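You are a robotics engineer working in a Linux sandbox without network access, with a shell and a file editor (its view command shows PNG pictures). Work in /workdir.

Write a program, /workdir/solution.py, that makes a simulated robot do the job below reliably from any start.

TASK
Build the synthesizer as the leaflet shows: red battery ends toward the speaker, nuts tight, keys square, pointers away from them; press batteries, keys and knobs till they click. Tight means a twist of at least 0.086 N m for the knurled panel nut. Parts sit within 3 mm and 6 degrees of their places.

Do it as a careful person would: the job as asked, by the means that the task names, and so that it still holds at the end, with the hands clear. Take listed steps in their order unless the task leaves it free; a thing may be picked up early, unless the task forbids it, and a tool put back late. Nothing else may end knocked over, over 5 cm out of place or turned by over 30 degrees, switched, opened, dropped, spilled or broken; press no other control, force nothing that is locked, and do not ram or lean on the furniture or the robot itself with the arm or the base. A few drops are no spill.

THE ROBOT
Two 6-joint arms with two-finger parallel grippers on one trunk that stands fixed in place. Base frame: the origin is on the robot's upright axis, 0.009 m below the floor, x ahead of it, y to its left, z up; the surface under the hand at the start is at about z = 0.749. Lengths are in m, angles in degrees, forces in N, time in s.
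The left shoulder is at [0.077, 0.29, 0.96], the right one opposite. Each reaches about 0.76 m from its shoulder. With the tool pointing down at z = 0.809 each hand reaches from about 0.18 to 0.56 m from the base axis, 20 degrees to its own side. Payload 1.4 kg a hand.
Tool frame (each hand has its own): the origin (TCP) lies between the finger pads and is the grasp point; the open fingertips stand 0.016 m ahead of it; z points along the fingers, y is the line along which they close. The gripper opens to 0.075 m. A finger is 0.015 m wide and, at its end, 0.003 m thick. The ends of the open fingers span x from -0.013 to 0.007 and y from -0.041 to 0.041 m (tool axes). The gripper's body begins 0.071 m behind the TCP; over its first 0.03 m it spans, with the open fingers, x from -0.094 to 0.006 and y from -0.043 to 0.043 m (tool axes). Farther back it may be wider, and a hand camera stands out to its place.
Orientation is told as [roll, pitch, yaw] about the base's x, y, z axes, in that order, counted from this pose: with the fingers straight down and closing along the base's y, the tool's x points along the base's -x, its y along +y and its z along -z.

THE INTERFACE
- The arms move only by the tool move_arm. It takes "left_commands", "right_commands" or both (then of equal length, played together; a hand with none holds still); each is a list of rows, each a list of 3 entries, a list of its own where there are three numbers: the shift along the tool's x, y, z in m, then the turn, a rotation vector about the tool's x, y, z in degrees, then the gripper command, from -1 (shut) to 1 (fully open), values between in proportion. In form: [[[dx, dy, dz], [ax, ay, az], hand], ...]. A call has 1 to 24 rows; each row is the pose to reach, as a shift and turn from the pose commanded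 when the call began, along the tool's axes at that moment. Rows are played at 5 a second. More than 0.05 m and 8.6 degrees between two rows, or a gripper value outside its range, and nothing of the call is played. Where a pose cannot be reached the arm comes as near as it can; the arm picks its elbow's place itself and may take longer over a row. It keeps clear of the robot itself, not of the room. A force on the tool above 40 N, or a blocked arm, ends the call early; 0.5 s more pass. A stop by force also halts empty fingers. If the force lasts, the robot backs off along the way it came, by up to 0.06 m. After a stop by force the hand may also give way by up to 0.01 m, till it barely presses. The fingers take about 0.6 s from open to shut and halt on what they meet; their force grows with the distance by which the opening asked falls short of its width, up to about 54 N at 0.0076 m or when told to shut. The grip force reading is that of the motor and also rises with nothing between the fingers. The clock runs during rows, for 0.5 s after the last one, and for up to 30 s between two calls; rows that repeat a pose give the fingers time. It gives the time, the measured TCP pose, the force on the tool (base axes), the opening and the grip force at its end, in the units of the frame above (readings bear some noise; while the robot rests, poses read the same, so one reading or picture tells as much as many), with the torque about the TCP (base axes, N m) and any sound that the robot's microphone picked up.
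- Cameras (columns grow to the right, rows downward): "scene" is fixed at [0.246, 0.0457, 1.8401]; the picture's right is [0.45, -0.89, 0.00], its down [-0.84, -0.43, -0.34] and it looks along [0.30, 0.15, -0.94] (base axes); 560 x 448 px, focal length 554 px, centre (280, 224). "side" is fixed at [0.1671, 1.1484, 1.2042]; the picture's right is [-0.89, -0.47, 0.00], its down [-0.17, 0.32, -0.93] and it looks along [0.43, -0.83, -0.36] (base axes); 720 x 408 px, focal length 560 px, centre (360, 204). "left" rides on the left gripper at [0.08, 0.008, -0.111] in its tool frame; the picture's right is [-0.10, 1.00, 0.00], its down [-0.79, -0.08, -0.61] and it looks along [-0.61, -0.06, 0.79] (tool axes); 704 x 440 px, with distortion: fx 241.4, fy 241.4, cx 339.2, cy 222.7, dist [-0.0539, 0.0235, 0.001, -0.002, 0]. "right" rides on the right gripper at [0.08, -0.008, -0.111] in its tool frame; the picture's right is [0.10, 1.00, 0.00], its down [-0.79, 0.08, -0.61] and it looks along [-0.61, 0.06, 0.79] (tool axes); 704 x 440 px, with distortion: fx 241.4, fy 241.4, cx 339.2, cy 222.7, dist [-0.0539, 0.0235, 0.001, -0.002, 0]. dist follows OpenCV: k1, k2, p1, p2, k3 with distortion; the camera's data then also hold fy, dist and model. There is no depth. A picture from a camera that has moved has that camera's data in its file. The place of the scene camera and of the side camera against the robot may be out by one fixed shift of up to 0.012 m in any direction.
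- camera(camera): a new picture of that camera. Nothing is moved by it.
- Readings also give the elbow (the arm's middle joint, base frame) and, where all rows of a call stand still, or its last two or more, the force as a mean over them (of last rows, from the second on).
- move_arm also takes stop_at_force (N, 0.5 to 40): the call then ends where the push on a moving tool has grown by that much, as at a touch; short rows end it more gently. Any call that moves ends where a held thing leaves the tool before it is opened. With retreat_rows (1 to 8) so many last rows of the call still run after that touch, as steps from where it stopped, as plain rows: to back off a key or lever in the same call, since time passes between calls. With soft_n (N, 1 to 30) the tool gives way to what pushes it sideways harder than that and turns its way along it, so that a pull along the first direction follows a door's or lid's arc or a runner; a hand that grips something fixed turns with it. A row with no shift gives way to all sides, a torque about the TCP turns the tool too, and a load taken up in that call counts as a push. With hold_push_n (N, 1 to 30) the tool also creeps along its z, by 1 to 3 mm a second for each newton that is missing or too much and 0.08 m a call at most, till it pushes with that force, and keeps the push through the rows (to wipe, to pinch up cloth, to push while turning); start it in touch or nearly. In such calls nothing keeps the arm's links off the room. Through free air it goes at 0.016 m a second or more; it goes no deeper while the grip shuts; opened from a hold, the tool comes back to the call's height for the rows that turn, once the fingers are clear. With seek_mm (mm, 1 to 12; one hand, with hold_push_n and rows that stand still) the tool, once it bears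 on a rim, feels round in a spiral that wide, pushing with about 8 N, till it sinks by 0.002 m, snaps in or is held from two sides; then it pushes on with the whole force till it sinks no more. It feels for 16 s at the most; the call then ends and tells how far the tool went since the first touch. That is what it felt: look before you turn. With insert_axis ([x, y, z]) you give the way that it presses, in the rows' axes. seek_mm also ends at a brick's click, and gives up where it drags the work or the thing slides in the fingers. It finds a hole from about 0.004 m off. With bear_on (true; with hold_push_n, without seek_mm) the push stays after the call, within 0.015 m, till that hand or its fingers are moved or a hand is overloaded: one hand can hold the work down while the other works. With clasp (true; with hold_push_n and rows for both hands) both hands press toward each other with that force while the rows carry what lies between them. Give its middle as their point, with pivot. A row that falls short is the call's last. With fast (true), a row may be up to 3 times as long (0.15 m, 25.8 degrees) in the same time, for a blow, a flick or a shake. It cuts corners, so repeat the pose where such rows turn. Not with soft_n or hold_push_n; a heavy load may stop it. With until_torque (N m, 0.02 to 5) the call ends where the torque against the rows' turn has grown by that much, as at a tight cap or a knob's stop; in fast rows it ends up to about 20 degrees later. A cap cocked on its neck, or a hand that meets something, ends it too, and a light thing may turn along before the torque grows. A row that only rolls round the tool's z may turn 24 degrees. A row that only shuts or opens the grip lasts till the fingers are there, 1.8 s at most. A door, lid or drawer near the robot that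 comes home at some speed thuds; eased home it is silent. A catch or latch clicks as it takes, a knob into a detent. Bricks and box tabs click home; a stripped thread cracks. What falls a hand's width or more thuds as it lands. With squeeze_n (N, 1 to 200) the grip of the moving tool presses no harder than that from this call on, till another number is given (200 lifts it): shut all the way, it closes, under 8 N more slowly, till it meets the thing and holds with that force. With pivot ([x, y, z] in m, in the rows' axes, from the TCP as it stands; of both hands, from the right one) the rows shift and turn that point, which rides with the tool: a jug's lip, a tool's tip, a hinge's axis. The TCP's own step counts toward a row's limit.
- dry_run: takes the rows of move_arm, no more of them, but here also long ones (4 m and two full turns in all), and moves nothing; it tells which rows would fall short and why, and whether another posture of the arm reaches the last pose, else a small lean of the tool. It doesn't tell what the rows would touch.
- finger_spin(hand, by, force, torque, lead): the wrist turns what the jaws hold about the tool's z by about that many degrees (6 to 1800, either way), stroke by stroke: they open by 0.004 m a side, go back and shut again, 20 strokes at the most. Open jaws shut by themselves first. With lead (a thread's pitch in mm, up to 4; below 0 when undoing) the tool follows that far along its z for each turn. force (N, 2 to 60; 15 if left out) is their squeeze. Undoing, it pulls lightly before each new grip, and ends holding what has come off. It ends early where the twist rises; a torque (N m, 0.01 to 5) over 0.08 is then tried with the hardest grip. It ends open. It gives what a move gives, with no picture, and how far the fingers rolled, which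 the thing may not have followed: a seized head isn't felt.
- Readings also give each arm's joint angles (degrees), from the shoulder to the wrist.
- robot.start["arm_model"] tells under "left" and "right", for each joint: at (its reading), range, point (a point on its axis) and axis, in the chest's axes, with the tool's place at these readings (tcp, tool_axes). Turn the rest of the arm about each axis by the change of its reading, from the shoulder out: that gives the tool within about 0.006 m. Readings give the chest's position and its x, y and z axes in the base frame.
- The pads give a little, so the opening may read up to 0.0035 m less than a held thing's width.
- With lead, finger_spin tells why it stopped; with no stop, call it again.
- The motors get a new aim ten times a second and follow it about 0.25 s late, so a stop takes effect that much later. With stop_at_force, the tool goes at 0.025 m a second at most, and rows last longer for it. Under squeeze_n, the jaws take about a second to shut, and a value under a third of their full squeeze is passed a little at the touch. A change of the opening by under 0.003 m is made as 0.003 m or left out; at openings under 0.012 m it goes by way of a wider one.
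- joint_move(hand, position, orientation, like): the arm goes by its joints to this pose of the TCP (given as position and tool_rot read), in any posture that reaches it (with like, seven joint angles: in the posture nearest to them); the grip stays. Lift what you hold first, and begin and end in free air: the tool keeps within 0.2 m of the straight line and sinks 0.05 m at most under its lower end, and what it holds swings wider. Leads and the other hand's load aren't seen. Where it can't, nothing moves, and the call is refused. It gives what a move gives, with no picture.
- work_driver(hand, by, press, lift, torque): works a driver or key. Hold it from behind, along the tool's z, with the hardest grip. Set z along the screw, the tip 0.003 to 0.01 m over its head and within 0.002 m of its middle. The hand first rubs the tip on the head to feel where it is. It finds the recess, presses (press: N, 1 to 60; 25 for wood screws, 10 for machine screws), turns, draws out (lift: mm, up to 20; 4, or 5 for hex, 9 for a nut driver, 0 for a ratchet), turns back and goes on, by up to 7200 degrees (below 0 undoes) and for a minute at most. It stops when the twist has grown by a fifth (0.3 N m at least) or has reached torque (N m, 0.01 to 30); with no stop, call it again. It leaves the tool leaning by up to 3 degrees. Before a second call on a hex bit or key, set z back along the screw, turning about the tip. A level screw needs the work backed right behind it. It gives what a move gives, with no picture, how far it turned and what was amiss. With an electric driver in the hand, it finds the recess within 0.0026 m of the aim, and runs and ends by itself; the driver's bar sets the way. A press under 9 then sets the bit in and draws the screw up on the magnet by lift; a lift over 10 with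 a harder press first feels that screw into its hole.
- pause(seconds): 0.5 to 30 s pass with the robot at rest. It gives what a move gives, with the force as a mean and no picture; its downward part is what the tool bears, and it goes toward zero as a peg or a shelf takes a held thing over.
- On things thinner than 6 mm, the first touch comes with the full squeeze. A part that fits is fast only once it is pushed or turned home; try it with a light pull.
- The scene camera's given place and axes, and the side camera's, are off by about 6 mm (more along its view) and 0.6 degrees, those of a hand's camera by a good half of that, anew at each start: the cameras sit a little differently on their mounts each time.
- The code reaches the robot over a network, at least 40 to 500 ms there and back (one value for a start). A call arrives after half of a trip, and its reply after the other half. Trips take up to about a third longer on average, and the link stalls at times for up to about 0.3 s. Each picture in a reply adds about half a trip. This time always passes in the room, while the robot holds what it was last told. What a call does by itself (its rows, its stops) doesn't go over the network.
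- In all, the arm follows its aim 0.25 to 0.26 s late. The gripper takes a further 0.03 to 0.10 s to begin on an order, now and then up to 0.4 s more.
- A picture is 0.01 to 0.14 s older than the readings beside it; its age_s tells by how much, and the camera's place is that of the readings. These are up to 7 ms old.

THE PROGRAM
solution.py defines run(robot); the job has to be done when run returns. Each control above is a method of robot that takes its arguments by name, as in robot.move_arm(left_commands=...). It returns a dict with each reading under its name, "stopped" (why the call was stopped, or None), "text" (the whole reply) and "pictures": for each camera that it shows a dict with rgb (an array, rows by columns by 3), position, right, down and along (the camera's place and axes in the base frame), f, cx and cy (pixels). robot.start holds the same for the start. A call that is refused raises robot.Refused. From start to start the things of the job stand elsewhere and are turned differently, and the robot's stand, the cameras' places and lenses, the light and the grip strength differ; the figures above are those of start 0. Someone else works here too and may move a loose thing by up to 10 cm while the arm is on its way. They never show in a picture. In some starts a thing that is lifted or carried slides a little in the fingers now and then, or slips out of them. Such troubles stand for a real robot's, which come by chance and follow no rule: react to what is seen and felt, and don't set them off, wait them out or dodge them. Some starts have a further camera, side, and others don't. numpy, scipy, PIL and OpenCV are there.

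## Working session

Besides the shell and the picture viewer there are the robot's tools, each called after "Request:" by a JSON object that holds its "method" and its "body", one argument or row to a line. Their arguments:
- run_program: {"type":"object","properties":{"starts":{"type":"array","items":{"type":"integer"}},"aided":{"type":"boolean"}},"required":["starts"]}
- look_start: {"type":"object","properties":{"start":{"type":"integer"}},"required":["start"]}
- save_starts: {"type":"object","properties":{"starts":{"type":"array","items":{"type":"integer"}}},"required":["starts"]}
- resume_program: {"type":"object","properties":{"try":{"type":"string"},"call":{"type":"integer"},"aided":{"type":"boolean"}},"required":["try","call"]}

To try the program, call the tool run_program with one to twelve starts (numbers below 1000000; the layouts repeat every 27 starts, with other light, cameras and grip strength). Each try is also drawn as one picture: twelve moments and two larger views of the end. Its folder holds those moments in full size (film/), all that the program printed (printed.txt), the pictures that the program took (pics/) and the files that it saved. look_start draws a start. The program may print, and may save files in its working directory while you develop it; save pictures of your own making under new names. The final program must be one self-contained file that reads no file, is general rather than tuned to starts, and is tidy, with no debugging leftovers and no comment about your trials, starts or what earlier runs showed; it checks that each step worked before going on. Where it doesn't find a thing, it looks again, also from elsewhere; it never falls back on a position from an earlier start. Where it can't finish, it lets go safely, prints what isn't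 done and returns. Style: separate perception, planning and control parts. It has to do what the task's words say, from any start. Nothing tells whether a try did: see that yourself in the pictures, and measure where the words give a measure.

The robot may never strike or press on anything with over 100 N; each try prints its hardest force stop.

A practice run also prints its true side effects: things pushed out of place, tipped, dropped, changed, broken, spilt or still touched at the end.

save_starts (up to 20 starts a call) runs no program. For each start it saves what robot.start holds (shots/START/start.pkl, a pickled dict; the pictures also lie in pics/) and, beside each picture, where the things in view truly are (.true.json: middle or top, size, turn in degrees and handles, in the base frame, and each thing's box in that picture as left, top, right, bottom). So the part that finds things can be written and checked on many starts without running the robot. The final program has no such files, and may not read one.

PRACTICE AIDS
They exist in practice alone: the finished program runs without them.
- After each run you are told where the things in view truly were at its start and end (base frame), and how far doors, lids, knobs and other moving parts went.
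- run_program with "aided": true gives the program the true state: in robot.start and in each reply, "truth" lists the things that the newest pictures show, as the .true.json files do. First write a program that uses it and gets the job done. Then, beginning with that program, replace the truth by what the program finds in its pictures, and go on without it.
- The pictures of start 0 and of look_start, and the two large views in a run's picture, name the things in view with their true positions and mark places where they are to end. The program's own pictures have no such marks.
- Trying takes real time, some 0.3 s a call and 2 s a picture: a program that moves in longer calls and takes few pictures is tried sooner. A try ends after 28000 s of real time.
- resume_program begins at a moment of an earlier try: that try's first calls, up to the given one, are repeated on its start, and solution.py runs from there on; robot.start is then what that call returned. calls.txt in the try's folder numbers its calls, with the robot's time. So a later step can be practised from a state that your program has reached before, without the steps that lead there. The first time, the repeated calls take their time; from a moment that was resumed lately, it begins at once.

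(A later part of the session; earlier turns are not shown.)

```bash
cd /workdir && cat build.py && cat parts/h_job.py
```

```text
import sys,glob
src='\n\n'.join(open(f).read() for f in sorted(glob.glob('/workdir/parts/[a-y]_*.py')))
for f in sys.argv[1:]: src+='\n\n'+open(f'/workdir/dev/{f}.py').read()
compile(src,'solution.py','exec'); open('/workdir/solution.py','w').write(src); print(src.count('\n'),'lines')
import symtable,builtins
top=symtable.symtable(src,'s','exec'); names={s.get_name() for s in top.get_symbols() if s.is_assigned() or s.is_imported()}|set(dir(builtins))
def walk(t):
    for s in t.get_symbols():
        if s.is_global() and s.get_name() not in names: print('UNDEFINED',s.get_name(),'in',t.get_name())
    for c in t.get_children(): walk(c)
walk(top)
# =============================================================================
# The job 1: looking around
# =============================================================================

NUDGED = doubt((5, 5, 0), (0, 0, 3))
SHOVED = doubt((25, 12, 0), (0, 0, 5))
SLID = doubt(6, 14)


class Lookout:
    """Takes the cameras to where something is to be seen. One arm works at a time; the other waits aside."""
    # Bearing and distance from the shoulder, height over the table, outward tilt.
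    PARKED = {"left": (50, 250, 185, 0), "right": (-50, 250, 185, 0)}
    ROUNDS = {
        "left": [(50, 260, 140, 0), (40, 460, 150, 10), (18, 470, 215, 15), (15, 340, 140, 0), (0, 250, 140, 0),
                 (-15, 460, 150, 10), (-25, 330, 225, 0), (-42, 460, 140, 10), (-50, 260, 140, 0)],
        "right": [(-10, 260, 140, 0), (-5, 460, 150, 10), (20, 470, 215, 15), (42, 460, 140, 10), (22, 360, 140, 0),
                  (45, 260, 140, 0), (15, 230, 140, 0)]}

    def __init__(self, robot, scene, planner):
        self.robot, self.scene, self.planner = robot, scene, planner
        self.finder = Finder(scene)
        self.arms = {}
        self.arms.update({side: Arm(robot, scene, side, self.arms) for side in SHOULDERS})
        self.active = None
        self.random = np.random.default_rng(0)
        self.rounds_made = 0

    def posture(self, side, bearing, distance, height, tilt):
        place = shift(*SHOULDERS[side][:2], self.scene.table.pose[Z, 3] + height) @ turn(Z, bearing) @ shift(distance)
        return solve_joints(side, place @ turn(Y, -tilt) @ FINGERS_DOWN)

    def spread_arms(self):
        for side in ("right", "left"):
            self.arms[side].jump(self.posture(side, *self.PARKED[side]))

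    def use(self, side):
        """Parks the arm that worked last, unless it is this one."""
        if self.active not in (side, None):
            self.arms[self.active].travel(self.posture(self.active, *self.PARKED[self.active]))
        self.active = side
        return self.arms.get(side)

    def shoot(self, arm):
        shot = self.scene.shot(arm.side, self.robot.camera(camera=arm.side)["pictures"][arm.side])
        self.scene.recall(shot)
        if arm.opening:
            self.scene.track_fingers(shot)
        self.scene.mask_gripper(shot)
        return shot

    def shoot_from(self, side, joints):
        arm = self.use(side)
        arm.opening = 75
        arm.travel(joints)
        return self.shoot(arm)

    def circle(self, target, slant, swings=(-52, 0, 52)):
        """Shots of a point from several sides."""
        side = min(SHOULDERS, key=lambda side: norm(target - SHOULDERS[side]) - 60 * (side == self.active))
        tools = [self.planner.vantage(side, target, swing + self.random.uniform(-8, 8), slant) for swing in swings]
        return [self.shoot_from(side, self.arms[side].joints_for(tool)) for cost, tool in tools if np.isfinite(cost)]

    def follow(self, body, shots, leeway=None):
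        """Tracks a body through shots, nearest first; gives how many of them show it."""
        scene, count = self.scene, 0
        for shot in sorted(shots, key=lambda shot: norm(shot.picture.reported[:3, 3] - body.pose[:3, 3])):
            scene.recall(shot)
            count += scene.track(shot, body, 0.47, 0.25, None if count else leeway) is not None
        return count

    def views(self, shots):
        """The shots, each with its camera's pose as the long things in it tell."""
        scene, views = self.scene, []
        for shot in shots:
            scene.recall(shot)
            for body in scene.known():
                if body.kind in LONG_KINDS:
                    scene.track(shot, body, 0.42, 0.2, 4 * NUDGED if body.kind == "tray" else None)
            views.append(scene.recall(shot))
        return views

    def see_stack(self, shot, leeway=NUDGED):
        """Tracks the plinth with the layers on it; tells whether any of them shows."""
        self.scene.plinth.loosen(0.02 * NUDGED)
        seen = False
        for body in self.scene.layers():
            seen |= self.scene.track(shot, body, FAINTLY_SEEN, 0.05, None if seen else leeway) is not None
        return seen

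    def in_step(self, body, top, shots):
        """The board and the panel also fit fairly well a hole or two along; shifts a body to where its top fits best."""
        was = body.local

        def merit(holes):
            body.local, total = was @ shift(holes * HOLE_PITCH), -0.15 * abs(holes)
            for shot in shots:
                self.scene.recall(shot)
                total += self.scene.measure(shot, top).score
            return total

        holes = max(range(-2, 3), key=merit)
        body.local = was @ shift(holes * HOLE_PITCH)
        if holes:
            body.loosen(NUDGED)
        return not holes or self.follow(top, shots) > 0

    def find_long(self, body, shots):
        """Looks for a long thing where it was, else all over the shots. A covered plinth is found by its top layer."""
        scene = self.scene
        top = scene.layers()[0] if body is scene.plinth else body
        if body.parent:
            body.loosen(NUDGED)
            if self.follow(top, shots, None if body.kind == "tray" else SLID if top is body else SHOVED):
                return top.kind not in RESTS or self.in_step(body, top, shots)
        if top is body:
            rises = (0, 30) if body.kind in RESTS else (0,)
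            return any(self.finder.long_thing(body, shots, rise) and self.follow(body, shots) for rise in rises)
        seat = top.local
        found = self.finder.long_thing(top, shots, seat[Z, 3] - RESTS[top.kind][0])
        if found:
            body.put(scene.table, flat_under(top.local @ inv(seat)), NUDGED)
        top.put(body, seat, doubt(0.5, 0.3))
        return found and self.follow(top, shots) > 0

    def survey(self):
        """Looks over the whole table with both hands, each time from other places, and finds all loose things."""
        scene, shots = self.scene, []
        loose = [part for part in scene.parts if part.kind not in LONG_KINDS and part.parent is not scene.plinth]
        for part in loose:
            part.parent = None
        for (side, stops), tray, others in zip(self.ROUNDS.items(), scene.trays, ([scene.plinth, scene.board], [scene.panel])):
            change = self.random.uniform([-8, -20, 0, 0], [8, 0, 25, 5]) * min(self.rounds_made, 1)
            own = [self.shoot_from(side, self.posture(side, *stop + change)) for stop in stops]
            if scene.plinth.parent:
                self.follow(scene.layers()[0], own, NUDGED)
            if self.find_long(tray, own):
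                own += sum((self.circle(point, 17, [0]) for point in carry(tray.pose, [[70, -70, 15], [70, 70, 15]])), [])
            for body in others:
                if body.parent is not scene.plinth:
                    self.find_long(body, own)
            shots += own
        self.rounds_made += 1
        for body in [scene.plinth, scene.board, scene.panel, *scene.trays]:
            if body.parent is None:
                self.find_long(body, shots)
        views = self.views(shots)
        for name in LOOKS:
            alike = [part for part in loose if part.name == name]
            if alike:
                self.finder.small_parts(alike, views)
        scene.catch_up()

    def look_end_on(self, part, views):
        """A low look along a part that lies on its side, to tell its top from its bore."""
        middle = part.pose[:3, 3]
        self.scene.catch_up()
        swing = wrapped(heading(part.pose[:3, Z]) - heading(middle - SHOULDERS[self.active]), 180)
        views = nearest_views(views + self.views(self.circle(middle, 58, [swing])), middle, 4)
        part.local = inv(self.scene.table.pose) @ self.finder.oriented(part, views, part.pose)

    def look_closely(self, part, seat):
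        """Looks at a part where it was last seen, and again if it lies aside from there; tells whether it was found."""
        scene = self.scene
        for leeway in (50 if part.kind in LONG_KINDS else 25, 50, np.inf):
            last = part.pose
            shots = self.circle(last[:3, 3], 17 if part.kind in LONG_KINDS else 36)
            if part.kind in LONG_KINDS:
                found = self.find_long(part, shots)
                views = [scene.recall(shot) for shot in shots]
            else:
                scene.plinth.loosen(0.2 * NUDGED)
                views, home = self.views(shots), scene.plinth.pose @ seat
                found = self.finder.small_parts([part], views, [home] * int(apart(home, last, 0) < 60))
                if found and part.kind in ("knob", "key") and abs(part.pose[Z, Z]) < 0.6:
                    self.look_end_on(part, views)
            scene.catch_up()
            if not found:
                self.finder.mistaken.append(last[:3, 3])
                part.parent = None
                return False
            if apart(part.pose, last, 0) < leeway:
                self.finder.neighbours(part, views)
                return True

    def inspect(self, part, seat=None):
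        """Finds just how a part lies: where it was last seen, or else at the likeliest places all over the table."""
        scene = self.scene
        if part.parent and self.look_closely(part, seat):
            return
        for _ in range(4):
            self.survey()
            others, visited = self.finder.possible.get(part.name, []), [part.pose]
            if part.parent and self.look_closely(part, seat):
                return
            for place in others:
                if len(visited) < 5 and apart(np.array(visited), place, 0).min() > 25 and not scene.occupied(place[:3, 3], 13):
                    visited.append(place)
                    if self.look_closely(part.put(scene.table, inv(scene.table.pose) @ place, NUDGED), seat):
                        return
        raise Lost(f"the {part.name} isn't to be found")


# =============================================================================
# The job 2: handling the parts
# =============================================================================

class Hands:
    """Takes, fits, lays down, presses and tightens, and checks each of these."""
    SQUEEZE = {"battery": 40, "speaker": 30}

    def __init__(self, scene, planner, lookout):
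        self.scene, self.planner, self.lookout = scene, planner, lookout
        self.taken_from = self.as_taken = None
        self.missed = []

    def approach(self, part, move):
        """Brings the hand down to a part, looking on the way that it still lies there.

        A part that was missed here before and then found here again only hides in the hand's shadow.
        """
        arm, grip, where = self.lookout.use(move.side), move.grasp.grips, part.pose[:3, 3]
        arm.opening = move.grasp.opening
        arm.hover(part.pose @ grip)
        part.loosen(doubt((1, 1, 0), (0, 0, 1), part.pose))
        seen = self.scene.track(self.lookout.shoot(arm), part, 0.36, leeway=doubt((4, 4, 0), (0, 0, 3), part.pose))
        if not seen and all(norm(where - earlier) > 8 for earlier in self.missed):
            self.missed.append(where)
            raise Setback(f"the {part.name} isn't where it was")
        arm.settle(shift(z=16) @ part.pose @ grip, 1.2)
        self.scene.track(self.lookout.shoot(arm), part, 0.36)
        return arm

    def pick(self, part, move):
        arm, grasp = self.approach(part, move), move.grasp
        if (abs(arm.reach(part.pose @ grasp.grips)) > [3.5, 3.5, 6.5 if part.kind in ON_STEMS else 3.5]).any():
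            raise Setback(f"the fingers don't get around the {part.name}")
        if abs(arm.grip(self.SQUEEZE.get(part.kind, 200)) + 1 - grasp.width) > max(3.2, grasp.opening - grasp.width - 16):
            raise Setback(f"the {part.name} isn't well between the fingers")
        # The pads centre and square the part; along them it stays as it lay.
        held = moved(np.eye(4), twist_between(arm.model.pose, part.pose @ grasp.grips) * [1, 0, 1, 0, 1, 0]) @ inv(grasp.grips)
        from_tips = adjoint(inv(held) @ shift(z=FINGERTIP - 2))
        spin = 7 if part.kind == "knob" or grasp.width < 10 else 1.5
        self.taken_from = Move(0, move.side, grasp._replace(eased=grasp.grips), part.pose, False)
        self.as_taken = held, from_tips @ doubt((0.9, 0.3, 0.6), (1.2, 1.5, spin)) @ from_tips.T
        arm.load, arm.snapped = part.put(arm.model, *self.as_taken), False
        arm.lift(30)
        self.check_grip(arm)

    def holds(self, arm):
        return arm.model.opening > 0.7 * self.taken_from.grasp.width - 2

    def check_grip(self, arm):
        if not self.holds(arm):
            raise Setback(f"the {arm.load.name} has slipped out")

    def see_load(self, arm, shot):
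        """Finds how the load sits in the fingers: as it was taken, or slid down from there; tells whether it shows."""
        part, last, (taken, spread) = arm.load, arm.load.local, self.as_taken
        seen = self.scene.track(shot, part.put(arm.model, taken, spread), 0.4, leeway=doubt((1.5, 0.3, 4), (3, 4, 3), last))
        if part.kind not in RESTS:
            seen = seen and (part.local - taken)[Z, 3] > -5
        elif not seen:
            seen = self.scene.track(shot, part, 0.4, leeway=doubt((10, 0.5, 8), (3, 8, 3), last))
            self.as_taken = part.local, spread
        if not seen:
            part.put(arm.model, last, spread)
        return bool(seen)

    def let_go(self, arm, parent, opening):
        part, place = arm.load, arm.load.pose
        part.put(parent, inv(parent.pose) @ place, doubt(1.5, 2))
        if part is self.scene.plinth:
            part.put(parent, flat_under(part.local), NUDGED)
        arm.open_to(opening)
        arm.lift(HOVER)

    def lay(self, part, move):
        """Sets the held part down on a free place."""
        arm, tool = self.lookout.arms[move.side], move.goal @ move.grasp.eased
        arm.hover(tool)
        self.see_load(arm, self.lookout.shoot(arm))
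        lowest, floor = (carry(place, part.shape.points)[:, Z].min() for place in (tool @ part.local, move.goal))
        tool = shift(z=min(floor - lowest, 8) - 0.5) @ tool
        with contextlib.suppress(Setback):
            arm.ease(tool, 5)
        if (arm.model.pose - tool)[Z, 3] > 7 and move is not self.taken_from:
            self.planner.obstructed.append(carry(move.goal, 0.7 * part.shape.points))
            raise Setback(f"something lies under the {part.name}")
        self.let_go(arm, self.scene.table, move.grasp.opening)

    def drag(self, part, move):
        """Drags a flat part along with the fingertips."""
        arm, grip = self.approach(part, move), move.grasp.grips
        arm.ease(shift(z=-5) @ part.pose @ grip, 3)
        arm.pull(part.pose @ grip, move.goal @ grip)
        part.put(self.scene.table, inv(self.scene.table.pose) @ move.goal, NUDGED)
        arm.lift(HOVER)

    def fit(self, part, move):
        """Lowers the held part onto its seat, and lets go once it has sunk in."""
        arm, plinth, lookout = self.lookout.arms[move.side], self.scene.plinth, self.lookout
        seat, clear = inv(plinth.pose) @ move.goal, CLEAR_OF_SEAT[part.kind]

        def tool(ahead, above):
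            place = plinth.pose @ shift(z=above) @ seat @ inv(part.local)
            return shift(*ahead * unit(place[:2, X])) @ place

        def height():
            return (inv(plinth.pose) @ part.pose - seat)[Z, 3]

        arm.hover(self.planner.beside(move.side, tool(0, 0), clear + 25) if part.kind in RESTS else tool(0, 0), clear + 25)
        if not lookout.see_stack(lookout.shoot(arm), SHOVED):
            raise Displaced("the plinth isn't where it was")
        for offset in (0, -1.4, 1.4, -3, 3):
            self.check_grip(arm)
            for _ in range(3):
                aimed = tool(offset, clear)
                arm.settle(aimed)
                shot = lookout.shoot(arm)
                if not self.see_load(arm, shot) and part.kind in RESTS:
                    raise Setback(f"the {part.name} hangs askew")
                if not lookout.see_stack(shot) and part.kind not in RESTS:
                    raise Displaced("the plinth isn't under the hand")
                if apart(aimed @ part.local, tool(offset, clear) @ part.local, max(part.shape.radius, 25)) < 1:
                    break
            arm.snapped = False
            arm.ease(tool(offset, -3), 2)
            rim = height()
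            for radii in ((0.5, 3), (3, 4.5), (4.5, 6)) if SUNK_IN[part.kind] < rim else ():
                arm.rub(tool(offset, rim), *radii)
                if height() < rim - 2:
                    arm.ease(tool(offset, -3), 2)
                    break
            if part.kind in CLICKING and height() < SUNK_IN[part.kind] + 1:
                arm.press((10, 17, 24))
            if arm.snapped or height() < SUNK_IN[part.kind]:
                self.let_go(arm, plinth, move.grasp.opening - 4)
                return arm.snapped
            arm.lift(clear + 3)
        raise Setback(f"the {part.name} doesn't go onto its seat")

    def push_home(self, part):
        """Presses a part that sits on its seat with the shut fingertips; tells whether it snapped."""
        move = self.planner.fingertips_on(part)
        arm, top = self.lookout.use(move.side), inv(self.scene.plinth.pose) @ move.goal @ move.grasp.grips
        arm.opening = 0
        arm.hover(move.goal @ move.grasp.grips, 25)
        if not self.lookout.see_stack(self.lookout.shoot(arm)):
            raise Displaced("the plinth isn't where it was")
        arm.settle(shift(z=7) @ self.scene.plinth.pose @ top, 1)
        arm.snapped = False
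        arm.ease(shift(z=-4) @ self.scene.plinth.pose @ top, 2)
        arm.press((12, 20, 27, 33, 37))
        arm.lift(HOVER)
        return arm.snapped

    def tighten(self, nut, seat):
        """Turns a nut down stroke by stroke till it resists, then gives it a firm last twist."""
        plinth, lookout = self.scene.plinth, self.lookout
        side = min(SHOULDERS, key=lambda side: norm(nut.pose[:3, 3] - SHOULDERS[side]))
        arm, rise = lookout.use(side), np.clip(nut.local[Z, 3] - seat[Z, 3], 0, NUT_TRAVEL)

        def tool(angle, height):
            place = shift(*carry(plinth.pose @ seat, [0, 0, rise + 11.5 + height])[0])
            return place @ turn(Z, heading(place[:3, 3] - SHOULDERS[side]) + angle) @ FINGERS_DOWN

        def sweep(start, end, step, height):
            angles = np.linspace(start, end, 2 + int(abs(end - start) / step))
            return np.array([arm.joints_for(tool(angle, height)) for angle in angles])

        arm.opening = 30
        arm.hover(tool(STROKE, 0), 22)
        for _ in range(24):
            if not lookout.see_stack(lookout.shoot(arm)):
                raise Displaced("the plinth isn't where it was")
            arm.settle(tool(STROKE, 0), 1.2)
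            if abs(arm.grip(30) - 15.5) > 2.5:
                raise Setback("the nut isn't between the fingers")
            resisted = arm.wind(sweep(STROKE, -STROKE, 7.9, -5))
            angle = wrapped(heading(arm.model.pose[:3, X]) - heading(tool(0, 0)[:3, X]))
            tight = resisted and angle > STROKE - 35 and arm.wrench(arm.joints_for(tool(angle, -10)), NUT_TWIST)
            arm.open_to(30)
            if tight:
                arm.lift(HOVER)
                return True
            rise = max(rise - NUT_PITCH * (STROKE - angle) / 360, 0)
            arm.play(list(sweep(angle, STROKE, 12, 0)), fast=True)
        raise Setback("the nut doesn't get tight")

    def recover(self):
        """After a setback: puts a held part back where it lay, and brings the hand clear."""
        arm = self.lookout.arms[self.lookout.active or "left"]
        for last_chance in (False, False, True):
            try:
                if arm.load and not last_chance:
                    arm.play([arm.aim] * 4)
                if arm.load and arm.snapped:
                    self.let_go(arm, self.scene.plinth, self.taken_from.grasp.opening - 4)
                elif arm.load and (last_chance or not self.holds(arm)):
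                    arm.load.put(self.scene.table, flat_under(arm.load.pose) @ shift(z=10 * (arm.load.kind != "plinth")), NUDGED)
                    arm.open_to(min(arm.model.opening + 10, 75))
                    arm.lift(20)
                elif arm.load:
                    self.lay(arm.load, self.planner.set_aside(arm.load, self.taken_from))
                else:
                    arm.open_to(max(arm.opening, min(arm.model.opening + 8, 75) * (arm.opening == 0)))
                    arm.lift(20)
                return
            except Setback:
                continue


# =============================================================================
# The job 3: the leaflet's steps
# =============================================================================

def sits(kind, miss, proud, turned=6):
    """Whether a part that is off its seat by this pose stands on it, at most that much too high and turned."""
    askew = abs(wrapped(heading(miss[:3, X]), {"speaker": 1, "nut": 1, "key": 90}.get(kind, 360)))
    tilt = abs(np.degrees(miss[Z, X])) if kind == "battery" else lean(miss)
    aside, steepest = (3, 3) if kind in RESTS else (5.5, 14) if kind in ON_STEMS else (4, 8)
    return norm(miss[:2, 3]) < aside and -5 < miss[Z, 3] < proud and askew < turned and tilt < steepest


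class Assembly:
    ATTEMPTS = 12

    def __init__(self, robot):
        self.scene = scene = Scene(robot.start)
        self.planner = Planner(scene)
        self.lookout = Lookout(robot, scene, self.planner)
        self.hands = Hands(scene, self.planner, self.lookout)
        self.to_do, self.clicked = list(scene.parts[1:]), []
        self.drags = 0

    def build(self):
        self.lookout.spread_arms()
        self.bring_plinth(25)
        done = []
        for seat in SEATS:
            alike = [part for part in self.to_do if part.name == self.to_do[0].name]
            leftmost = max(alike, key=lambda part: part.pose[Y, 3] if part.parent else -np.inf)
            self.install(leftmost, seat)
            done.append((leftmost, seat))
        for part, seat in self.amiss(done):
            if part in self.clicked:
                print(f"The {part.name} has clicked home, but doesn't show square on its seat.")
            else:
                self.to_do.append(part)
                self.install(part, seat, part.kind == "nut")

    def amiss(self, done):
        """A last look over the work; gives the parts on the panel that don't show on their seats."""
        plinth, lookout, wrong = self.scene.plinth, self.lookout, []
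        views = lookout.views(sum((lookout.circle(point, 25, (-40, 40)) for point in carry(plinth.pose, [[-60, 0, 60], [60, 0, 60]])), []))
        for part, seat in done:
            if part.kind in ON_STEMS:
                score, place, _ = lookout.finder.confirm(part, views, part.pose)
                if score < Finder.LEAST or not sits(part.kind, inv(plinth.pose @ seat) @ place, 3):
                    wrong.append((part, seat))
        self.scene.catch_up()
        return wrong

    def bring_plinth(self, near_enough):
        """Finds the plinth and, as long as its clips lie open to the hand, stands it where both hands can work on it."""
        plinth, shunned = self.scene.plinth, []
        for attempt in range(self.ATTEMPTS):
            try:
                self.lookout.inspect(plinth)
                if self.scene.speaker.parent is plinth:
                    return
                if lean(plinth.pose) > 3:
                    self.planner.obstructed.append(carry(plinth.pose, 0.7 * plinth.shape.points))
                places = self.planner.work_places()
                if lean(plinth.pose) < 3 and apart(places, plinth.pose, STUDS[1]).min() < near_enough + 10 * attempt:
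                    return
                move = self.planner.next_move(plinth, places, shunned)
                shunned.append(plinth.pose @ move.grasp.grips)
                self.hands.pick(plinth, move)
                shunned.pop()
                self.hands.lay(plinth, move)
            except Setback:
                self.hands.recover()
        raise Lost("the plinth can't be brought within reach")

    def install(self, part, seat, fast=False):
        """Brings a part onto its seat, by way of free places where need be, and makes it fast."""
        plinth, shunned, in_view, efforts = self.scene.plinth, [], False, 0

        def seated(proud=SUNK_IN[part.kind] + 1.5):
            # A click can't be undone, so a part should stand squarer than it must before it is pressed.
            return sits(part.kind, inv(plinth.pose @ seat) @ part.pose, proud, min(3 + attempt / 2, 6))

        for attempt in range(self.ATTEMPTS):
            move = None
            try:
                if not in_view:
                    self.lookout.inspect(part, seat)
                if seated():
                    if fast and efforts > 1 or seated(2.5) and (fast or efforts > 2 or part.kind not in (*CLICKING, "nut")):
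                        break
                    part.put(plinth, inv(plinth.pose) @ part.pose, doubt(0.5, 0.5))
                    fast = self.hands.tighten(part, seat) if part.kind == "nut" else self.hands.push_home(part)
                    part.local[:3, 3], efforts = seat[:3, 3], efforts + 1
                else:
                    move, fast = self.plan(part, seat, shunned), False
                    tried = part.pose @ move.grasp.grips
                    if move.grasp.width == 0:
                        self.hands.drag(part, move)
                    else:
                        self.hands.pick(part, move)
                        fast = self.hands.fit(part, move) if move.final else self.hands.lay(part, move)
                if fast and part.kind in CLICKING:
                    self.clicked.append(part)
                    break
                in_view = part.parent is plinth and (fast or move) and self.glance(part) and seated()
            except (Setback, LinAlgError) as setback:
                self.hands.recover()
                in_view = False
                if isinstance(setback, Displaced):
                    self.bring_plinth(60)
                elif move:
                    shunned.append(tried)
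                    self.lookout.finder.mistaken.append(tried[:3, 3])
        else:
            raise Lost(f"the {part.name} can't be brought home")
        self.to_do.remove(part.put(plinth, seat, doubt(0.3, 0.15)))

    def plan(self, part, seat, shunned):
        goals = combine(self.scene.plinth.pose, seat, SYMMETRIES.get(part.kind, np.eye(4)))
        move = self.planner.next_move(part, goals, shunned)
        if part is self.scene.panel and move.cost > 8 + 2 * self.drags:
            drag = self.planner.drag(part, goals, 9 if self.drags < 2 else 20)
            if drag.cost < move.cost - 1:
                move, self.drags = drag, self.drags + 1
        if not np.isfinite(move.cost):
            raise Setback(f"the {part.name} is out of reach")
        return move

    def glance(self, part):
        """One look, from where the hand is, at a part that it has just left on the plinth."""
        shot = self.lookout.shoot(self.lookout.arms[self.lookout.active])
        part.loosen(doubt(1, 1.5))
        if not self.lookout.see_stack(shot) or not self.scene.track(shot, part, 0.45, 0.25):
            return False
        views = [self.scene.recall(shot)]
        return part.kind != "battery" or apart(self.lookout.finder.oriented(part, views, part.pose), part.pose, 0) < 1


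def run(robot):
    assembly = Assembly(robot)
    try:
        assembly.build()
    except (Lost, Setback, ValueError) as reason:
        print(f"Stopped: {reason}. Not done:", ", ".join(part.name for part in assembly.to_do))
        assembly.hands.recover()
    try:
        assembly.lookout.use(None)
    except Setback as reason:
        print("The hand could not be parked:", reason)
```

```bash
cd /workdir && cat tools/sv.py && ls runs | tail -12 && ls runs/034_start160 | head -30 && sed -n 305,365p parts/c_track.py
```

```text
# sv.py glob [k/n] [long] : replays first surveys and checks them against the truth
exec(open('/workdir/tools/replay.py').read())
runs=sorted(d.split('/')[-1] for g in sys.argv[1].split(',') for d in glob.glob('/workdir/runs/'+g)); k,n=map(int,sys.argv[2].split('/')) if len(sys.argv)>2 else (0,1)
LONG='long' in sys.argv
if os.environ.get('PATCH'): exec(open(os.environ['PATCH']).read())
if LONG: Finder.small_parts=lambda *a:0
def records(run,_f=records):
    p=f'/tmp/sv_{run}.pkl'
    if not os.path.exists(p): S,R=_f(run); pickle.dump((S,R[:48]),open(p,'wb'))
    return pickle.load(open(p,'rb'))
def _circle(self,*a):
    R=self.robot; nx=[r for r in R.R[R.n:] if r[0]=='camera']
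    if not nx: raise End
    side=nx[0][1]['camera']; return [self.shoot_from(side,self.posture(side,*self.PARKED[side]))]
Lookout.circle=_circle
for run in runs[k::n]:
    t0=time.process_time(); R=Fake(run,48); A=Assembly(R); sc=A.scene
    try: A.lookout.spread_arms(); A.lookout.survey()
    except End: print(run,'END'); continue
    T={}
    for r in [R.start]+[r[2] for r in R.R if r[0]=='camera']:
        for t in r.get('truth') or []: T[t['name'],tuple(np.round(t['centre'],2))]=t
    def d(b):
        c=[np.multiply(t['centre'],1000) for t in T.values() if b.name in t['name'] and (b.kind=='nut' or 'nut' not in t['name'])]
        return min([b.pose[:3,3]-x for x in c],key=norm) if c else None
    d0=d(sc.plinth)[:2]; bad=[]
    for b in sc.trays+sc.parts:
        if LONG and b.kind not in LONG_KINDS: continue
        if not b.parent: bad.append(b.name+'?')
        elif b.kind!='tray' and d(b) is not None and norm(d(b)[:2]-d0)>7: bad.append(f'{b.name} {norm(d(b)[:2]-d0):.0f}')
    m=sc.arms['right'].mount
    print(run[9:],(d(sc.panel)[:2]-d0).round(1),(m.local[:3,3]-SHOULDERS['right']).round(),f"sy {np.sqrt(sc.belief.covariance[19,19]):.1f} {time.process_time()-t0:.0f}s",*bad,flush=True)
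033_start168
033_start169
034_start158
034_start159
034_start160
034_start161
034_start162
034_start163
034_start164
034_start173
034_start175
034_start176
calls.txt
film
film.png
log.txt
printed.txt
replies.pkl
solution.py
states.pkl

    def sensitivity(self):
        result = np.zeros((6, len(self.belief.covariance))) if self.parent is None else self.parent.sensitivity()
        result[:, self.slots] = adjoint(self.pose)
        return result


class ArmModel:
    """Where a tool truly is, reckoned from the left shoulder: the arm sits askew, its joints are off their readings."""
    MOUNT_PITCH = -0.9
    MOUNT_DOUBT = {"left": (0, (0.3, 0.5, 0)), "right": ((9, 6, 6), (0.3, 0.5, 0.5))}
    OFFSET_DOUBT = (0.3, 0.4, 0.5, 2.2, 2, 2.5)
    SAG = np.array([0, 0.06, 0.05, 0.2, 0, 0])
    PLAY = np.array([0, 0, 0, 0.11, 0.17, 0])
    WANDER = np.array([0.15, 0.08, 0.08, 0.15, 0.2, 0.15])

    def __init__(self, belief, side):
        self.belief, self.side = belief, side
        self.mount = Body(belief, "mount").put(None, shift(*SHOULDERS[side]) @ turn(Y, self.MOUNT_PITCH),
                                               doubt(*self.MOUNT_DOUBT[side]))
        self.errors = np.zeros((2, 6))
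        self.slots = belief.enrol(self, np.diag(np.r_[self.OFFSET_DOUBT, self.WANDER] ** 2))
        self.reading, self.opening = np.zeros(6), 0.0
        self.sag = self.frames = None
        self.read(self.reading, self.opening)

    def read(self, joints, opening):
        """New readings. The more the joints have moved, the less is known of their wander."""
        travel = abs(joints - self.reading)
        memory = np.exp(-travel - travel.max() / 10)
        self.belief.fade(slice(self.slots.stop - 6, self.slots.stop), memory,
                         np.diag((1 - memory ** 2) * self.WANDER ** 2))
        self.errors[1] *= memory
        self.reading, self.opening, self.sag = joints, opening, self.sag_at(joints)
        self.correct(np.zeros(12))

    def sag_at(self, joints):
        torques = gravity_torques(joint_frames(self.side, joints))
        return self.SAG * torques + self.PLAY * np.tanh(torques / 0.05)

    def correct(self, step):
        self.errors += step.reshape(2, 6)
        self.frames = joint_frames(self.side, self.reading + self.errors.sum(0) + self.sag)

    @property
    def askew(self):
        return self.mount.pose @ shift(*-SHOULDERS[self.side])

    @property
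    def pose(self):
        return self.askew @ self.frames[-1]

    def sensitivity(self):
        result = self.mount.sensitivity()
        result[:, self.slots] = np.tile(np.radians(joint_twists(self.askew @ self.frames)), 2)
        return result

    def reading_for(self, tool):
        """The joint readings at which the tool truly has this pose; roughly, for a stack of poses."""
        joints = solve_joints(self.side, inv(self.askew) @ tool) - self.errors.sum(0)
        return joints - (self.sag_at(joints) if joints.ndim == 1 else self.sag)
```

```bash
cd /workdir && cat parts/e_find.py
```

```text
# =============================================================================
# Perception 3: finding things whose place is not known
# =============================================================================

SEARCHED = np.array([[140, -540], [880, 880]])
ON_FLOOR = ((3, 3, 0.4), (0.3, 0.3, 12))
PROPPED = ((3, 3, 3), (10, 10, 12))
AROUND = 9 * np.array([[0, 0, 1], [1, 0, 1], [-1, 0, 1], [0, 1, 1], [0, -1, 1]])
RESTS = {"board": (14, doubt((10, 10, 7), (7, 5, 3))), "panel": (14, doubt((10, 10, 7), (6, 2, 3)))}

# How a kind stands out from above: weights of log red, green and blue, length, width, height.
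Look = namedtuple("Look", "tint length width height")
DARK = (-0.33, -0.33, -0.33)
LOOKS = {
    "tray": [Look((-1, 0, 0.3), 264, 250, 8)],
    "plinth": [Look((0, -0.6, -0.4), 262, 82, 14)],
    "board": [Look((-1, 1, 0), 252, 58, 20)],
    "panel": [Look(DARK, 252, 60, 20)],
    "speaker": [Look(DARK, 33, 33, 22)],
    "battery": [Look((-1, 1, 0), 38, 15, 12)],
    "red knob": [Look((1, -1, 0), 20, 20, 12)],
    "yellow knob": [Look((0.3, 0.7, -1), 20, 20, 12)],
    "green knob": [Look((-0.7, 1, -0.3), 20, 20, 12)],
    "blue knob": [Look((-0.7, -0.3, 1), 20, 20, 12)],
    "key": [Look((-0.3, 0, 1.3), 20, 20, 14)],
    "nut": [Look(DARK, 6, 6, 21), Look(DARK, 6, 6, 13), Look((-2, 0, 2), 16, 16, 10), Look(DARK, 16, 16, 12),
            Look((0, 0, 1), 16, 16, 16)]}


def slopes_from_above(views, tint, height, cell):
    """The direction in which a tint grows sharply, on a level grid, averaged over views; and the grid's corner."""
    eyes = np.array([camera[:2, 3] for _, camera in views])
    low, high = np.maximum(eyes.min(0) - 430, SEARCHED[0]), np.minimum(eyes.max(0) + 430, SEARCHED[1])
    x, y = np.meshgrid(*(np.arange(a + 1.5 * cell, b, 4 * cell) for a, b in zip(low, high)), indexing="ij")
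    total, count = 0, 0.05
    for picture, camera in views:
        points = carry(inv(camera), np.dstack([x, y, np.full(x.shape, height)]))
        weight = cv2.erode(picture.shows(points) * ((camera[Z, 3] - height) / norm(points, axis=2)) ** 4,
                           cv2.getStructuringElement(cv2.MORPH_CROSS, (3, 3)))
        weight, pixels = (cv2.resize(a.astype(np.float32), None, fx=4, fy=4) for a in (weight, picture.project(points)))
        value = cv2.GaussianBlur(picture.sample(pixels, picture.log_blur(1.0) @ np.float32(tint)), (0, 0), 0.8)
        along_x, along_y = np.gradient(value)
        total = total + np.array([along_x, along_y]) * (weight / (cv2.magnitude(along_x, along_y) + 0.05))
        count = count + weight
    return total / count, low


def candidates(views, look, table, most):
    """The places on the table that stand out with this look on all four sides, as (merit, pose), best first."""
    cell = 4 if look.length > 100 else 1.5
    slopes, corner = slopes_from_above(views, look.tint, table[Z, 3] + look.height, cell)
    rows, columns = slopes.shape[1:]
    half = np.array([look.length, look.width]) / 2 / cell
    border = int(norm(half)) + 2
    slopes = np.pad(slopes, ((0, 0), (border, border), (border, border)))
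    best, best_yaw = np.zeros((2, rows, columns), np.float32)
    for yaw in [0] if look.length == look.width else range(-90, 90, 3 if look.length > 100 else 15):
        sides = []
        for quarter in range(4):
            out, along = turn(Z, yaw + 90 * quarter)[:2, :2].T.astype(np.float32)
            inward = cv2.dilate(-out[X] * slopes[X] - out[Y] * slopes[Y], np.ones((3, 3) if half[0] > 3 else (1, 1)))
            marks = np.linspace(-0.85, 0.85, 7) if look.length > 100 else np.linspace(-0.4, 0.4, 3)
            offsets = np.rint(border + out * half[quarter % 2] + np.outer(marks, along) * half[1 - quarter % 2])
            sides.append(sum(inward[i:i + rows, j:j + columns] for i, j in offsets.astype(int)) / len(marks))
        merit = np.sqrt(np.sqrt(np.prod(np.maximum(sides, 0.02), 0)))
        best_yaw[merit > best] = yaw
        best = np.maximum(best, merit)
    peaks = np.argwhere((best >= cv2.dilate(best, np.ones((13, 13)))) & (best > 0.08))
    peaks = sorted(map(tuple, peaks), key=lambda peak: -best[peak])[:most]
    return [(best[peak], table @ shift(*corner + np.multiply(peak, cell)) @ turn(Z, best_yaw[peak])) for peak in peaks]


def clearness(view, points):
    """Grows with the share of the points that a view shows, and with their nearness."""
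    points = carry(inv(view.camera), points)
    return (view.picture.shows(points) / np.sqrt(norm(points, axis=1))).mean()


def nearest_views(views, point, count=3):
    """The nearest of the views that show a point with its surroundings."""
    views = [view for view in views if view.picture.shows(carry(inv(view.camera), point + AROUND)).all()]
    return sorted(views, key=lambda view: norm(view.camera[:3, 3] - point))[:count]


def resting_ways(kind):
    """The ways in which a small part may rest: orientation, deviations, and how much less likely it is."""
    headings, halves = turn(Z, np.arange(0, 360, 45)), turn(Z, np.arange(0, 180, 30))
    upright = turn(Z, [0, 30, 60] if kind == "key" else [0])
    if kind == "battery":
        ways = [(combine(turn(Z, [0, 180]), shift(6)), PROPPED, 0)]
    elif kind == "speaker":
        ways = [(upright, ON_FLOOR, 0), (upright, PROPPED, 0.03), (combine(headings, turn(Y, 45)), PROPPED, 0.03),
                (combine(headings, turn(Y, 90)), ON_FLOOR, 0.1), (combine(turn(Y, 180)), ON_FLOOR, 0.15)]
    else:
        lying = combine(headings if kind == "nut" else halves, turn(Y, 90))
        ways = [(upright, ON_FLOOR, 0), (lying, ON_FLOOR, 0.04 * (kind != "key")),
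                (combine(headings, turn(Y, 35), turn(Z, [0, 45] if kind == "key" else 0)), PROPPED, 0.06)]
        ways += [(combine(turn(Y, 180)), ON_FLOOR, 0.1), (combine(headings, turn(Y, 52)), ON_FLOOR, 0.11)] * (kind == "nut")
    return [(rest, deviations, handicap) for rests, deviations, handicap in ways for rest in rests]


def unmarked(part):
    """A part's shape, less a knob's pointer."""
    return Shape(part.shape.solids[:1]) if part.kind == "knob" else part.shape


Sighting = namedtuple("Sighting", "score place spread")


class Finder:
    """Tries shapes at the candidate places and keeps what fits the pictures best."""
    FAINT, LEAST, SURE = 0.24, 0.33, 0.45

    def __init__(self, scene):
        self.scene = scene
        self.mistaken, self.possible = [], {}

    def long_thing(self, body, shots, rise=0):
        """Finds a tray, the plinth, the board or the panel, even before the arms' errors are known."""
        scene = self.scene
        body.parent = None
        views = [scene.recall(shot) for shot in shots]
        groups = [[index] for index in range(len(shots))]
        groups += [[index for index, shot in enumerate(shots) if shot.side == side] for side in SHOULDERS]
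        height, spread = RESTS.get(body.kind, (0, doubt((12, 12, 0), (0, 0, 3))))
        rivals = [tray.pose[:3, 3] for tray in scene.trays if tray.parent and body.kind == "tray"]
        trials = []
        for group in filter(None, groups):
            found = candidates([views[index] for index in group], LOOKS[body.kind][0], shift(z=rise) @ scene.table.pose, 4)
            for merit, place in found:
                marks = carry(place @ shift(z=height), body.shape.centres)
                nearest = sorted(group, key=lambda index: -clearness(views[index], marks))[:3]
                trials += [(merit, shots[index], inv(scene.table.pose) @ place) for index in nearest
                           if all(norm(place[:3, 3] - rival) > 200 for rival in rivals)]
        best = (0.5, None, None)
        for count, (_, shot, place) in enumerate(sorted(trials, key=lambda trial: -trial[0])):
            if count >= 8 and best[0] > 0.66:
                break
            scene.recall(shot)
            for local in combine(place, shift(z=height), turn(Z, [0, 90, -90] if body.kind == "tray" else [0, 180])):
                if body.kind != "tray" or local[X, X] > 0.7:
                    fit = scene.measure(shot, body.put(scene.table, local, spread))
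                    best = max(best, (fit.score - 0.6 * max(0.45 - fit.share, 0), shot, local), key=lambda trial: trial[0])
        body.parent = None
        if best[1]:
            scene.recall(best[1])
            scene.track(best[1], body.put(scene.table, best[2], spread))
        return bool(best[1])

    def examine(self, part, shape, views, place, spread):
        """Fits one guess to each of the views in turn."""
        scores, slack = [], doubt(0.8, 0.2)
        for picture, camera in views:
            expected, others = inv(camera) @ place, self.scene.placed(camera, part)
            fit = locate(picture, shape, others, expected, spread + slack)
            scores.append(fit.score * min(fit.share / 0.5, 1) * min(likeness(picture, shape, fit.view, others) + 0.3, 1))
            if part.kind == "nut":
                ends = fit.view @ turn(X, [0, 180])
                scores[-1] += 0.3 * sum(self.bore([View(picture, np.eye(4))], end, part) for end in ends)
            if np.mean(scores) < 0.15:
                break
            if fit.score > 0.25:
                gain = spread @ inv(np.eye(6) + fit.information @ (spread + slack))
                place = moved(place, gain @ (fit.information @ twist_between(expected, fit.view) + fit.pull))
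                spread = spread - gain @ fit.information @ spread
        return Sighting(sum(scores) / max(len(views), 1), place, (spread + spread.T) / 2)

    def identify(self, part, views, spot):
        """How well a small part fits near a spot, resting in the likeliest way."""
        views, shape = nearest_views(views, spot[:3, 3], 4), unmarked(part)
        floors = self.scene.floor(spot[:3, 3] + 1.7 * AROUND, part)
        uneven = np.ptp(floors) > 2
        best = Sighting(0, spot, None)
        for rest, deviations, handicap in resting_ways(part.kind):
            if deviations is PROPPED and not uneven and part.shape.radius < 15:
                continue
            for floor in (floors.min(), floors.max()) if uneven and deviations is ON_FLOOR else [floors.min()]:
                place = spot @ rest
                place[Z, 3] = floor - carry(rest, shape.points)[:, Z].min()
                trial = self.examine(part, shape, views[:3], place, doubt(*deviations, place))
                sunk = 6 - self.scene.gaps(trial.place[None, :3, 3], 6, part)[0]
                best = max(best, trial._replace(score=trial.score - handicap - 0.1 * sunk), key=lambda sighting: sighting.score)
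        return best._replace(place=self.oriented(part, views, best.place))

    def oriented(self, part, views, place):
        """Settles what the outline leaves open: which end is red or has the bore, and where the pointer is."""
        if part.kind == "battery":
            end_for_end = place @ shift(-12.7) @ turn(Z, 180)
            if self.redness(views, end_for_end) > self.redness(views, place) + 0.15:
                place = end_for_end
            return aligned(shift(*place[:3, 3]) @ turn(Z, heading(place[:3, X])), place[:3, X] * [1, 1, 0], place[:3, X])
        if part.kind in ("key", "knob"):
            views, likely = [self.centred(view, part, place) for view in views], 0.3 * UP + 0.03 * part.pose[:3, Z]
            facing = [abs(unit((inv(place) @ view.camera)[:3, 3])[Z]) for view in views]
            end_on = [view for view, each in zip(views, facing) if each > max(facing) - 0.15]
            place = max(place, place @ turn(X, 180), key=lambda end: (
                likely @ end[:3, Z] - self.bore(end_on, end, part)
                + (part.kind == "knob") * self.stripe(end_on, end, part).max(initial=0)))
        if part.kind == "knob":
            place = place @ turn(Z, 5 * self.stripe(views, place, part).argmax())
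            place = self.examine(part, part.shape, views, place, doubt(0.3, (0.3, 0.3, 6))).place
        return place

    def centred(self, view, part, place):
        """The view with its camera set right by the outline of a part at that place."""
        fit = locate(view.picture, unmarked(part), self.scene.placed(view.camera, part), inv(view.camera) @ place, doubt(1, 1))
        return view._replace(camera=place @ inv(fit.view)) if fit.score > FAINTLY_SEEN else view

    @staticmethod
    def redness(views, place):
        """How red the front end of a battery at this place shows."""
        ends = [(picture, carry(inv(camera) @ place, [[15, 0, 2], [18, 0, 2], [21, 0, 2]])) for picture, camera in views]
        colours = [picture.sample(picture.project(end)[None])[0] * picture.shows(end)[:, None] for picture, end in ends]
        return sum(np.log((red + 25) / (green + 25)).mean() for red, green, _ in map(np.transpose, colours)) / max(len(views), 1)

    @staticmethod
    def circles(views, place, radii, height):
        """For each view of a part's top face: how squarely it is seen, and its colours along circles."""
        points = np.multiply.outer(radii, turn(Z, np.arange(0, 360, 5))[:, :3, Y]) + height * UP
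        for picture, camera in views:
            facing = unit(carry(inv(place), camera[:3, 3])[0] - height * UP)[Z]
            if facing > 0.2:
                yield (facing - 0.2) / 0.75, picture.sample(picture.project(carry(inv(camera) @ place, points)))

    def bore(self, views, end, part):
        """Above zero if the middle of this end of a part is dark, below zero if it is plain."""
        radii, gain, heights = {"nut": ((1.4, 4.3), 1, [0]), "knob": ((2.1, 5.6), 2, [0]),
                                "key": ((1.6, 5.6), 3, [-1.1, 0, 1.1, 2.2])}[part.kind]
        return max(sum(weight * np.clip(gain * np.diff(np.log(np.median(colours.max(2), axis=1) + 10))[0] - 0.3, -0.3, 0.6)
                       for weight, colours in self.circles(views, end, radii, height))
                   for height in part.shape.points[:, Z].max() + heights)

    def stripe(self, views, end, knob):
        """For each direction on this end of a knob: above zero if it shows the pointer."""
        channel, sign = int(knob.name == "red knob"), -1 if knob.name == "yellow knob" else 1
        rings = [(weight, sign * np.log(colours[..., channel] + 20).mean(0))
                 for weight, colours in self.circles(views, end, (3.5, 5, 6.5), 8.1)]
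        return sum((weight * (ring - np.median(ring) - 0.3) for weight, ring in rings), np.zeros(72))

    def sightings(self, part, views, count, near, rise):
        """Tries a small part at the spots that look most like it, lying that high above the table."""
        scene, level, spots, found = self.scene, shift(z=rise) @ self.scene.table.pose, [], []
        for look in LOOKS[part.name]:
            spots += candidates(views, look, level, 100)
            spots += [(merit - 0.15, spot) for view in views for merit, spot in candidates([view], look, level, 20)]
        if near is not None:
            spots.append((0.6, shift(*near[:2], rise) @ scene.table.pose))
        if not spots:
            return found
        centres = np.array([spot[:3, 3] for _, spot in spots])
        heights = np.max([scene.floor(centres + offset) for offset in AROUND], 0) - centres[:, Z]
        far_out = scene.beyond_trays(centres)
        merits = np.array([merit for merit, _ in spots]) - 0.3 * (abs(heights) > TRAY_HEIGHT + 2) - 0.25 * far_out
        merits[scene.occupied(centres, 10)] = 0
        if near is not None:
            merits -= np.minimum(norm((centres - near)[:, :2], axis=1) / 600, 0.2)
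        merits -= 0.12 * np.minimum(sum(norm((centres - wrong)[:, :2], axis=1) < 12 for wrong in self.mistaken), 2)
        while len(found) < count + (14 if near is None else 8) and merits.max() > 0.15:
            best = merits.argmax()
            sighting = self.identify(part, views, spots[best][1])
            credit = 0.4 * (merits[best] - 0.55) - 0.15 * far_out[best]
            found.append(sighting._replace(score=sighting.score + credit))
            merits[norm(centres - centres[best], axis=1) < (9 if sighting.score > self.SURE else 5)] = 0
            if len(found) > count + len(LOOKS[part.name]) and sum(each.score > self.SURE for each in found) >= count:
                break
        return found

    def confirm(self, part, views, guess):
        """How well a part fits where it is expected; that counts for more than a fit elsewhere."""
        views = nearest_views(views, guess[:3, 3])
        score, place, spread = self.examine(part, part.shape, views, guess, doubt(1.5, (3, 3, 6), guess))
        return Sighting(1.2 * score, self.oriented(part, views, place) if part.kind in ("knob", "battery") else place, spread)

    def neighbours(self, part, views):
        """Brings up to date where the small parts around a part lie."""
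        scene = self.scene
        for other in scene.known(part):
            was, gap = other.local, part.shape.distance(carry(inv(part.pose), other.pose[:3, 3]), 50)[0]
            if other.kind not in LONG_KINDS and other.parent is scene.table and gap < 50:
                score, place, _ = self.confirm(other, views, other.pose)
                if score > self.SURE:
                    other.local = inv(scene.table.pose) @ place
                elif nearest_views(views, place[:3, 3]) and not self.small_parts([other], views):
                    other.put(scene.table, was, doubt(*ON_FLOOR, was))

    def small_parts(self, parts, views, guesses=()):
        """Finds parts that are all alike; guesses are poses at which the first of them is expected."""
        scene, part, missing = self.scene, parts[0], list(parts)
        near = part.pose[:3, 3] if part.parent else None
        for each in parts:
            each.parent = None
        found = self.sightings(part, views, len(parts), near, 0)
        for guess in guesses:
            sighting = self.confirm(part, views, guess)
            found += [sighting] * int(apart(sighting.place, guess, 0) < 5)
        if sum(sighting.score > self.SURE for sighting in found) < len(parts):
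            top = scene.layers()[0]
            rise = top.shape.solids[0].points[:, Z].max() + top.local[Z, 3] - 4
            # The bare stems there look much like nuts.
            found += [sighting._replace(score=sighting.score - 0.2 * (part.kind == "nut"))
                      for sighting in self.sightings(part, views, 1, near, rise)]
        found.sort(key=lambda sighting: -sighting.score)
        self.possible[part.name] = [place for score, place, _ in found if score > self.FAINT]
        for score, place, spread in found:
            if missing and score > self.LEAST and not scene.occupied(place[:3, 3], 13):
                spread = spread + doubt((2, 2, 0.3), (0.3, 0.3, 3), place)
                missing.pop(0).put(scene.table, inv(scene.table.pose) @ place, spread)
        return not missing
```

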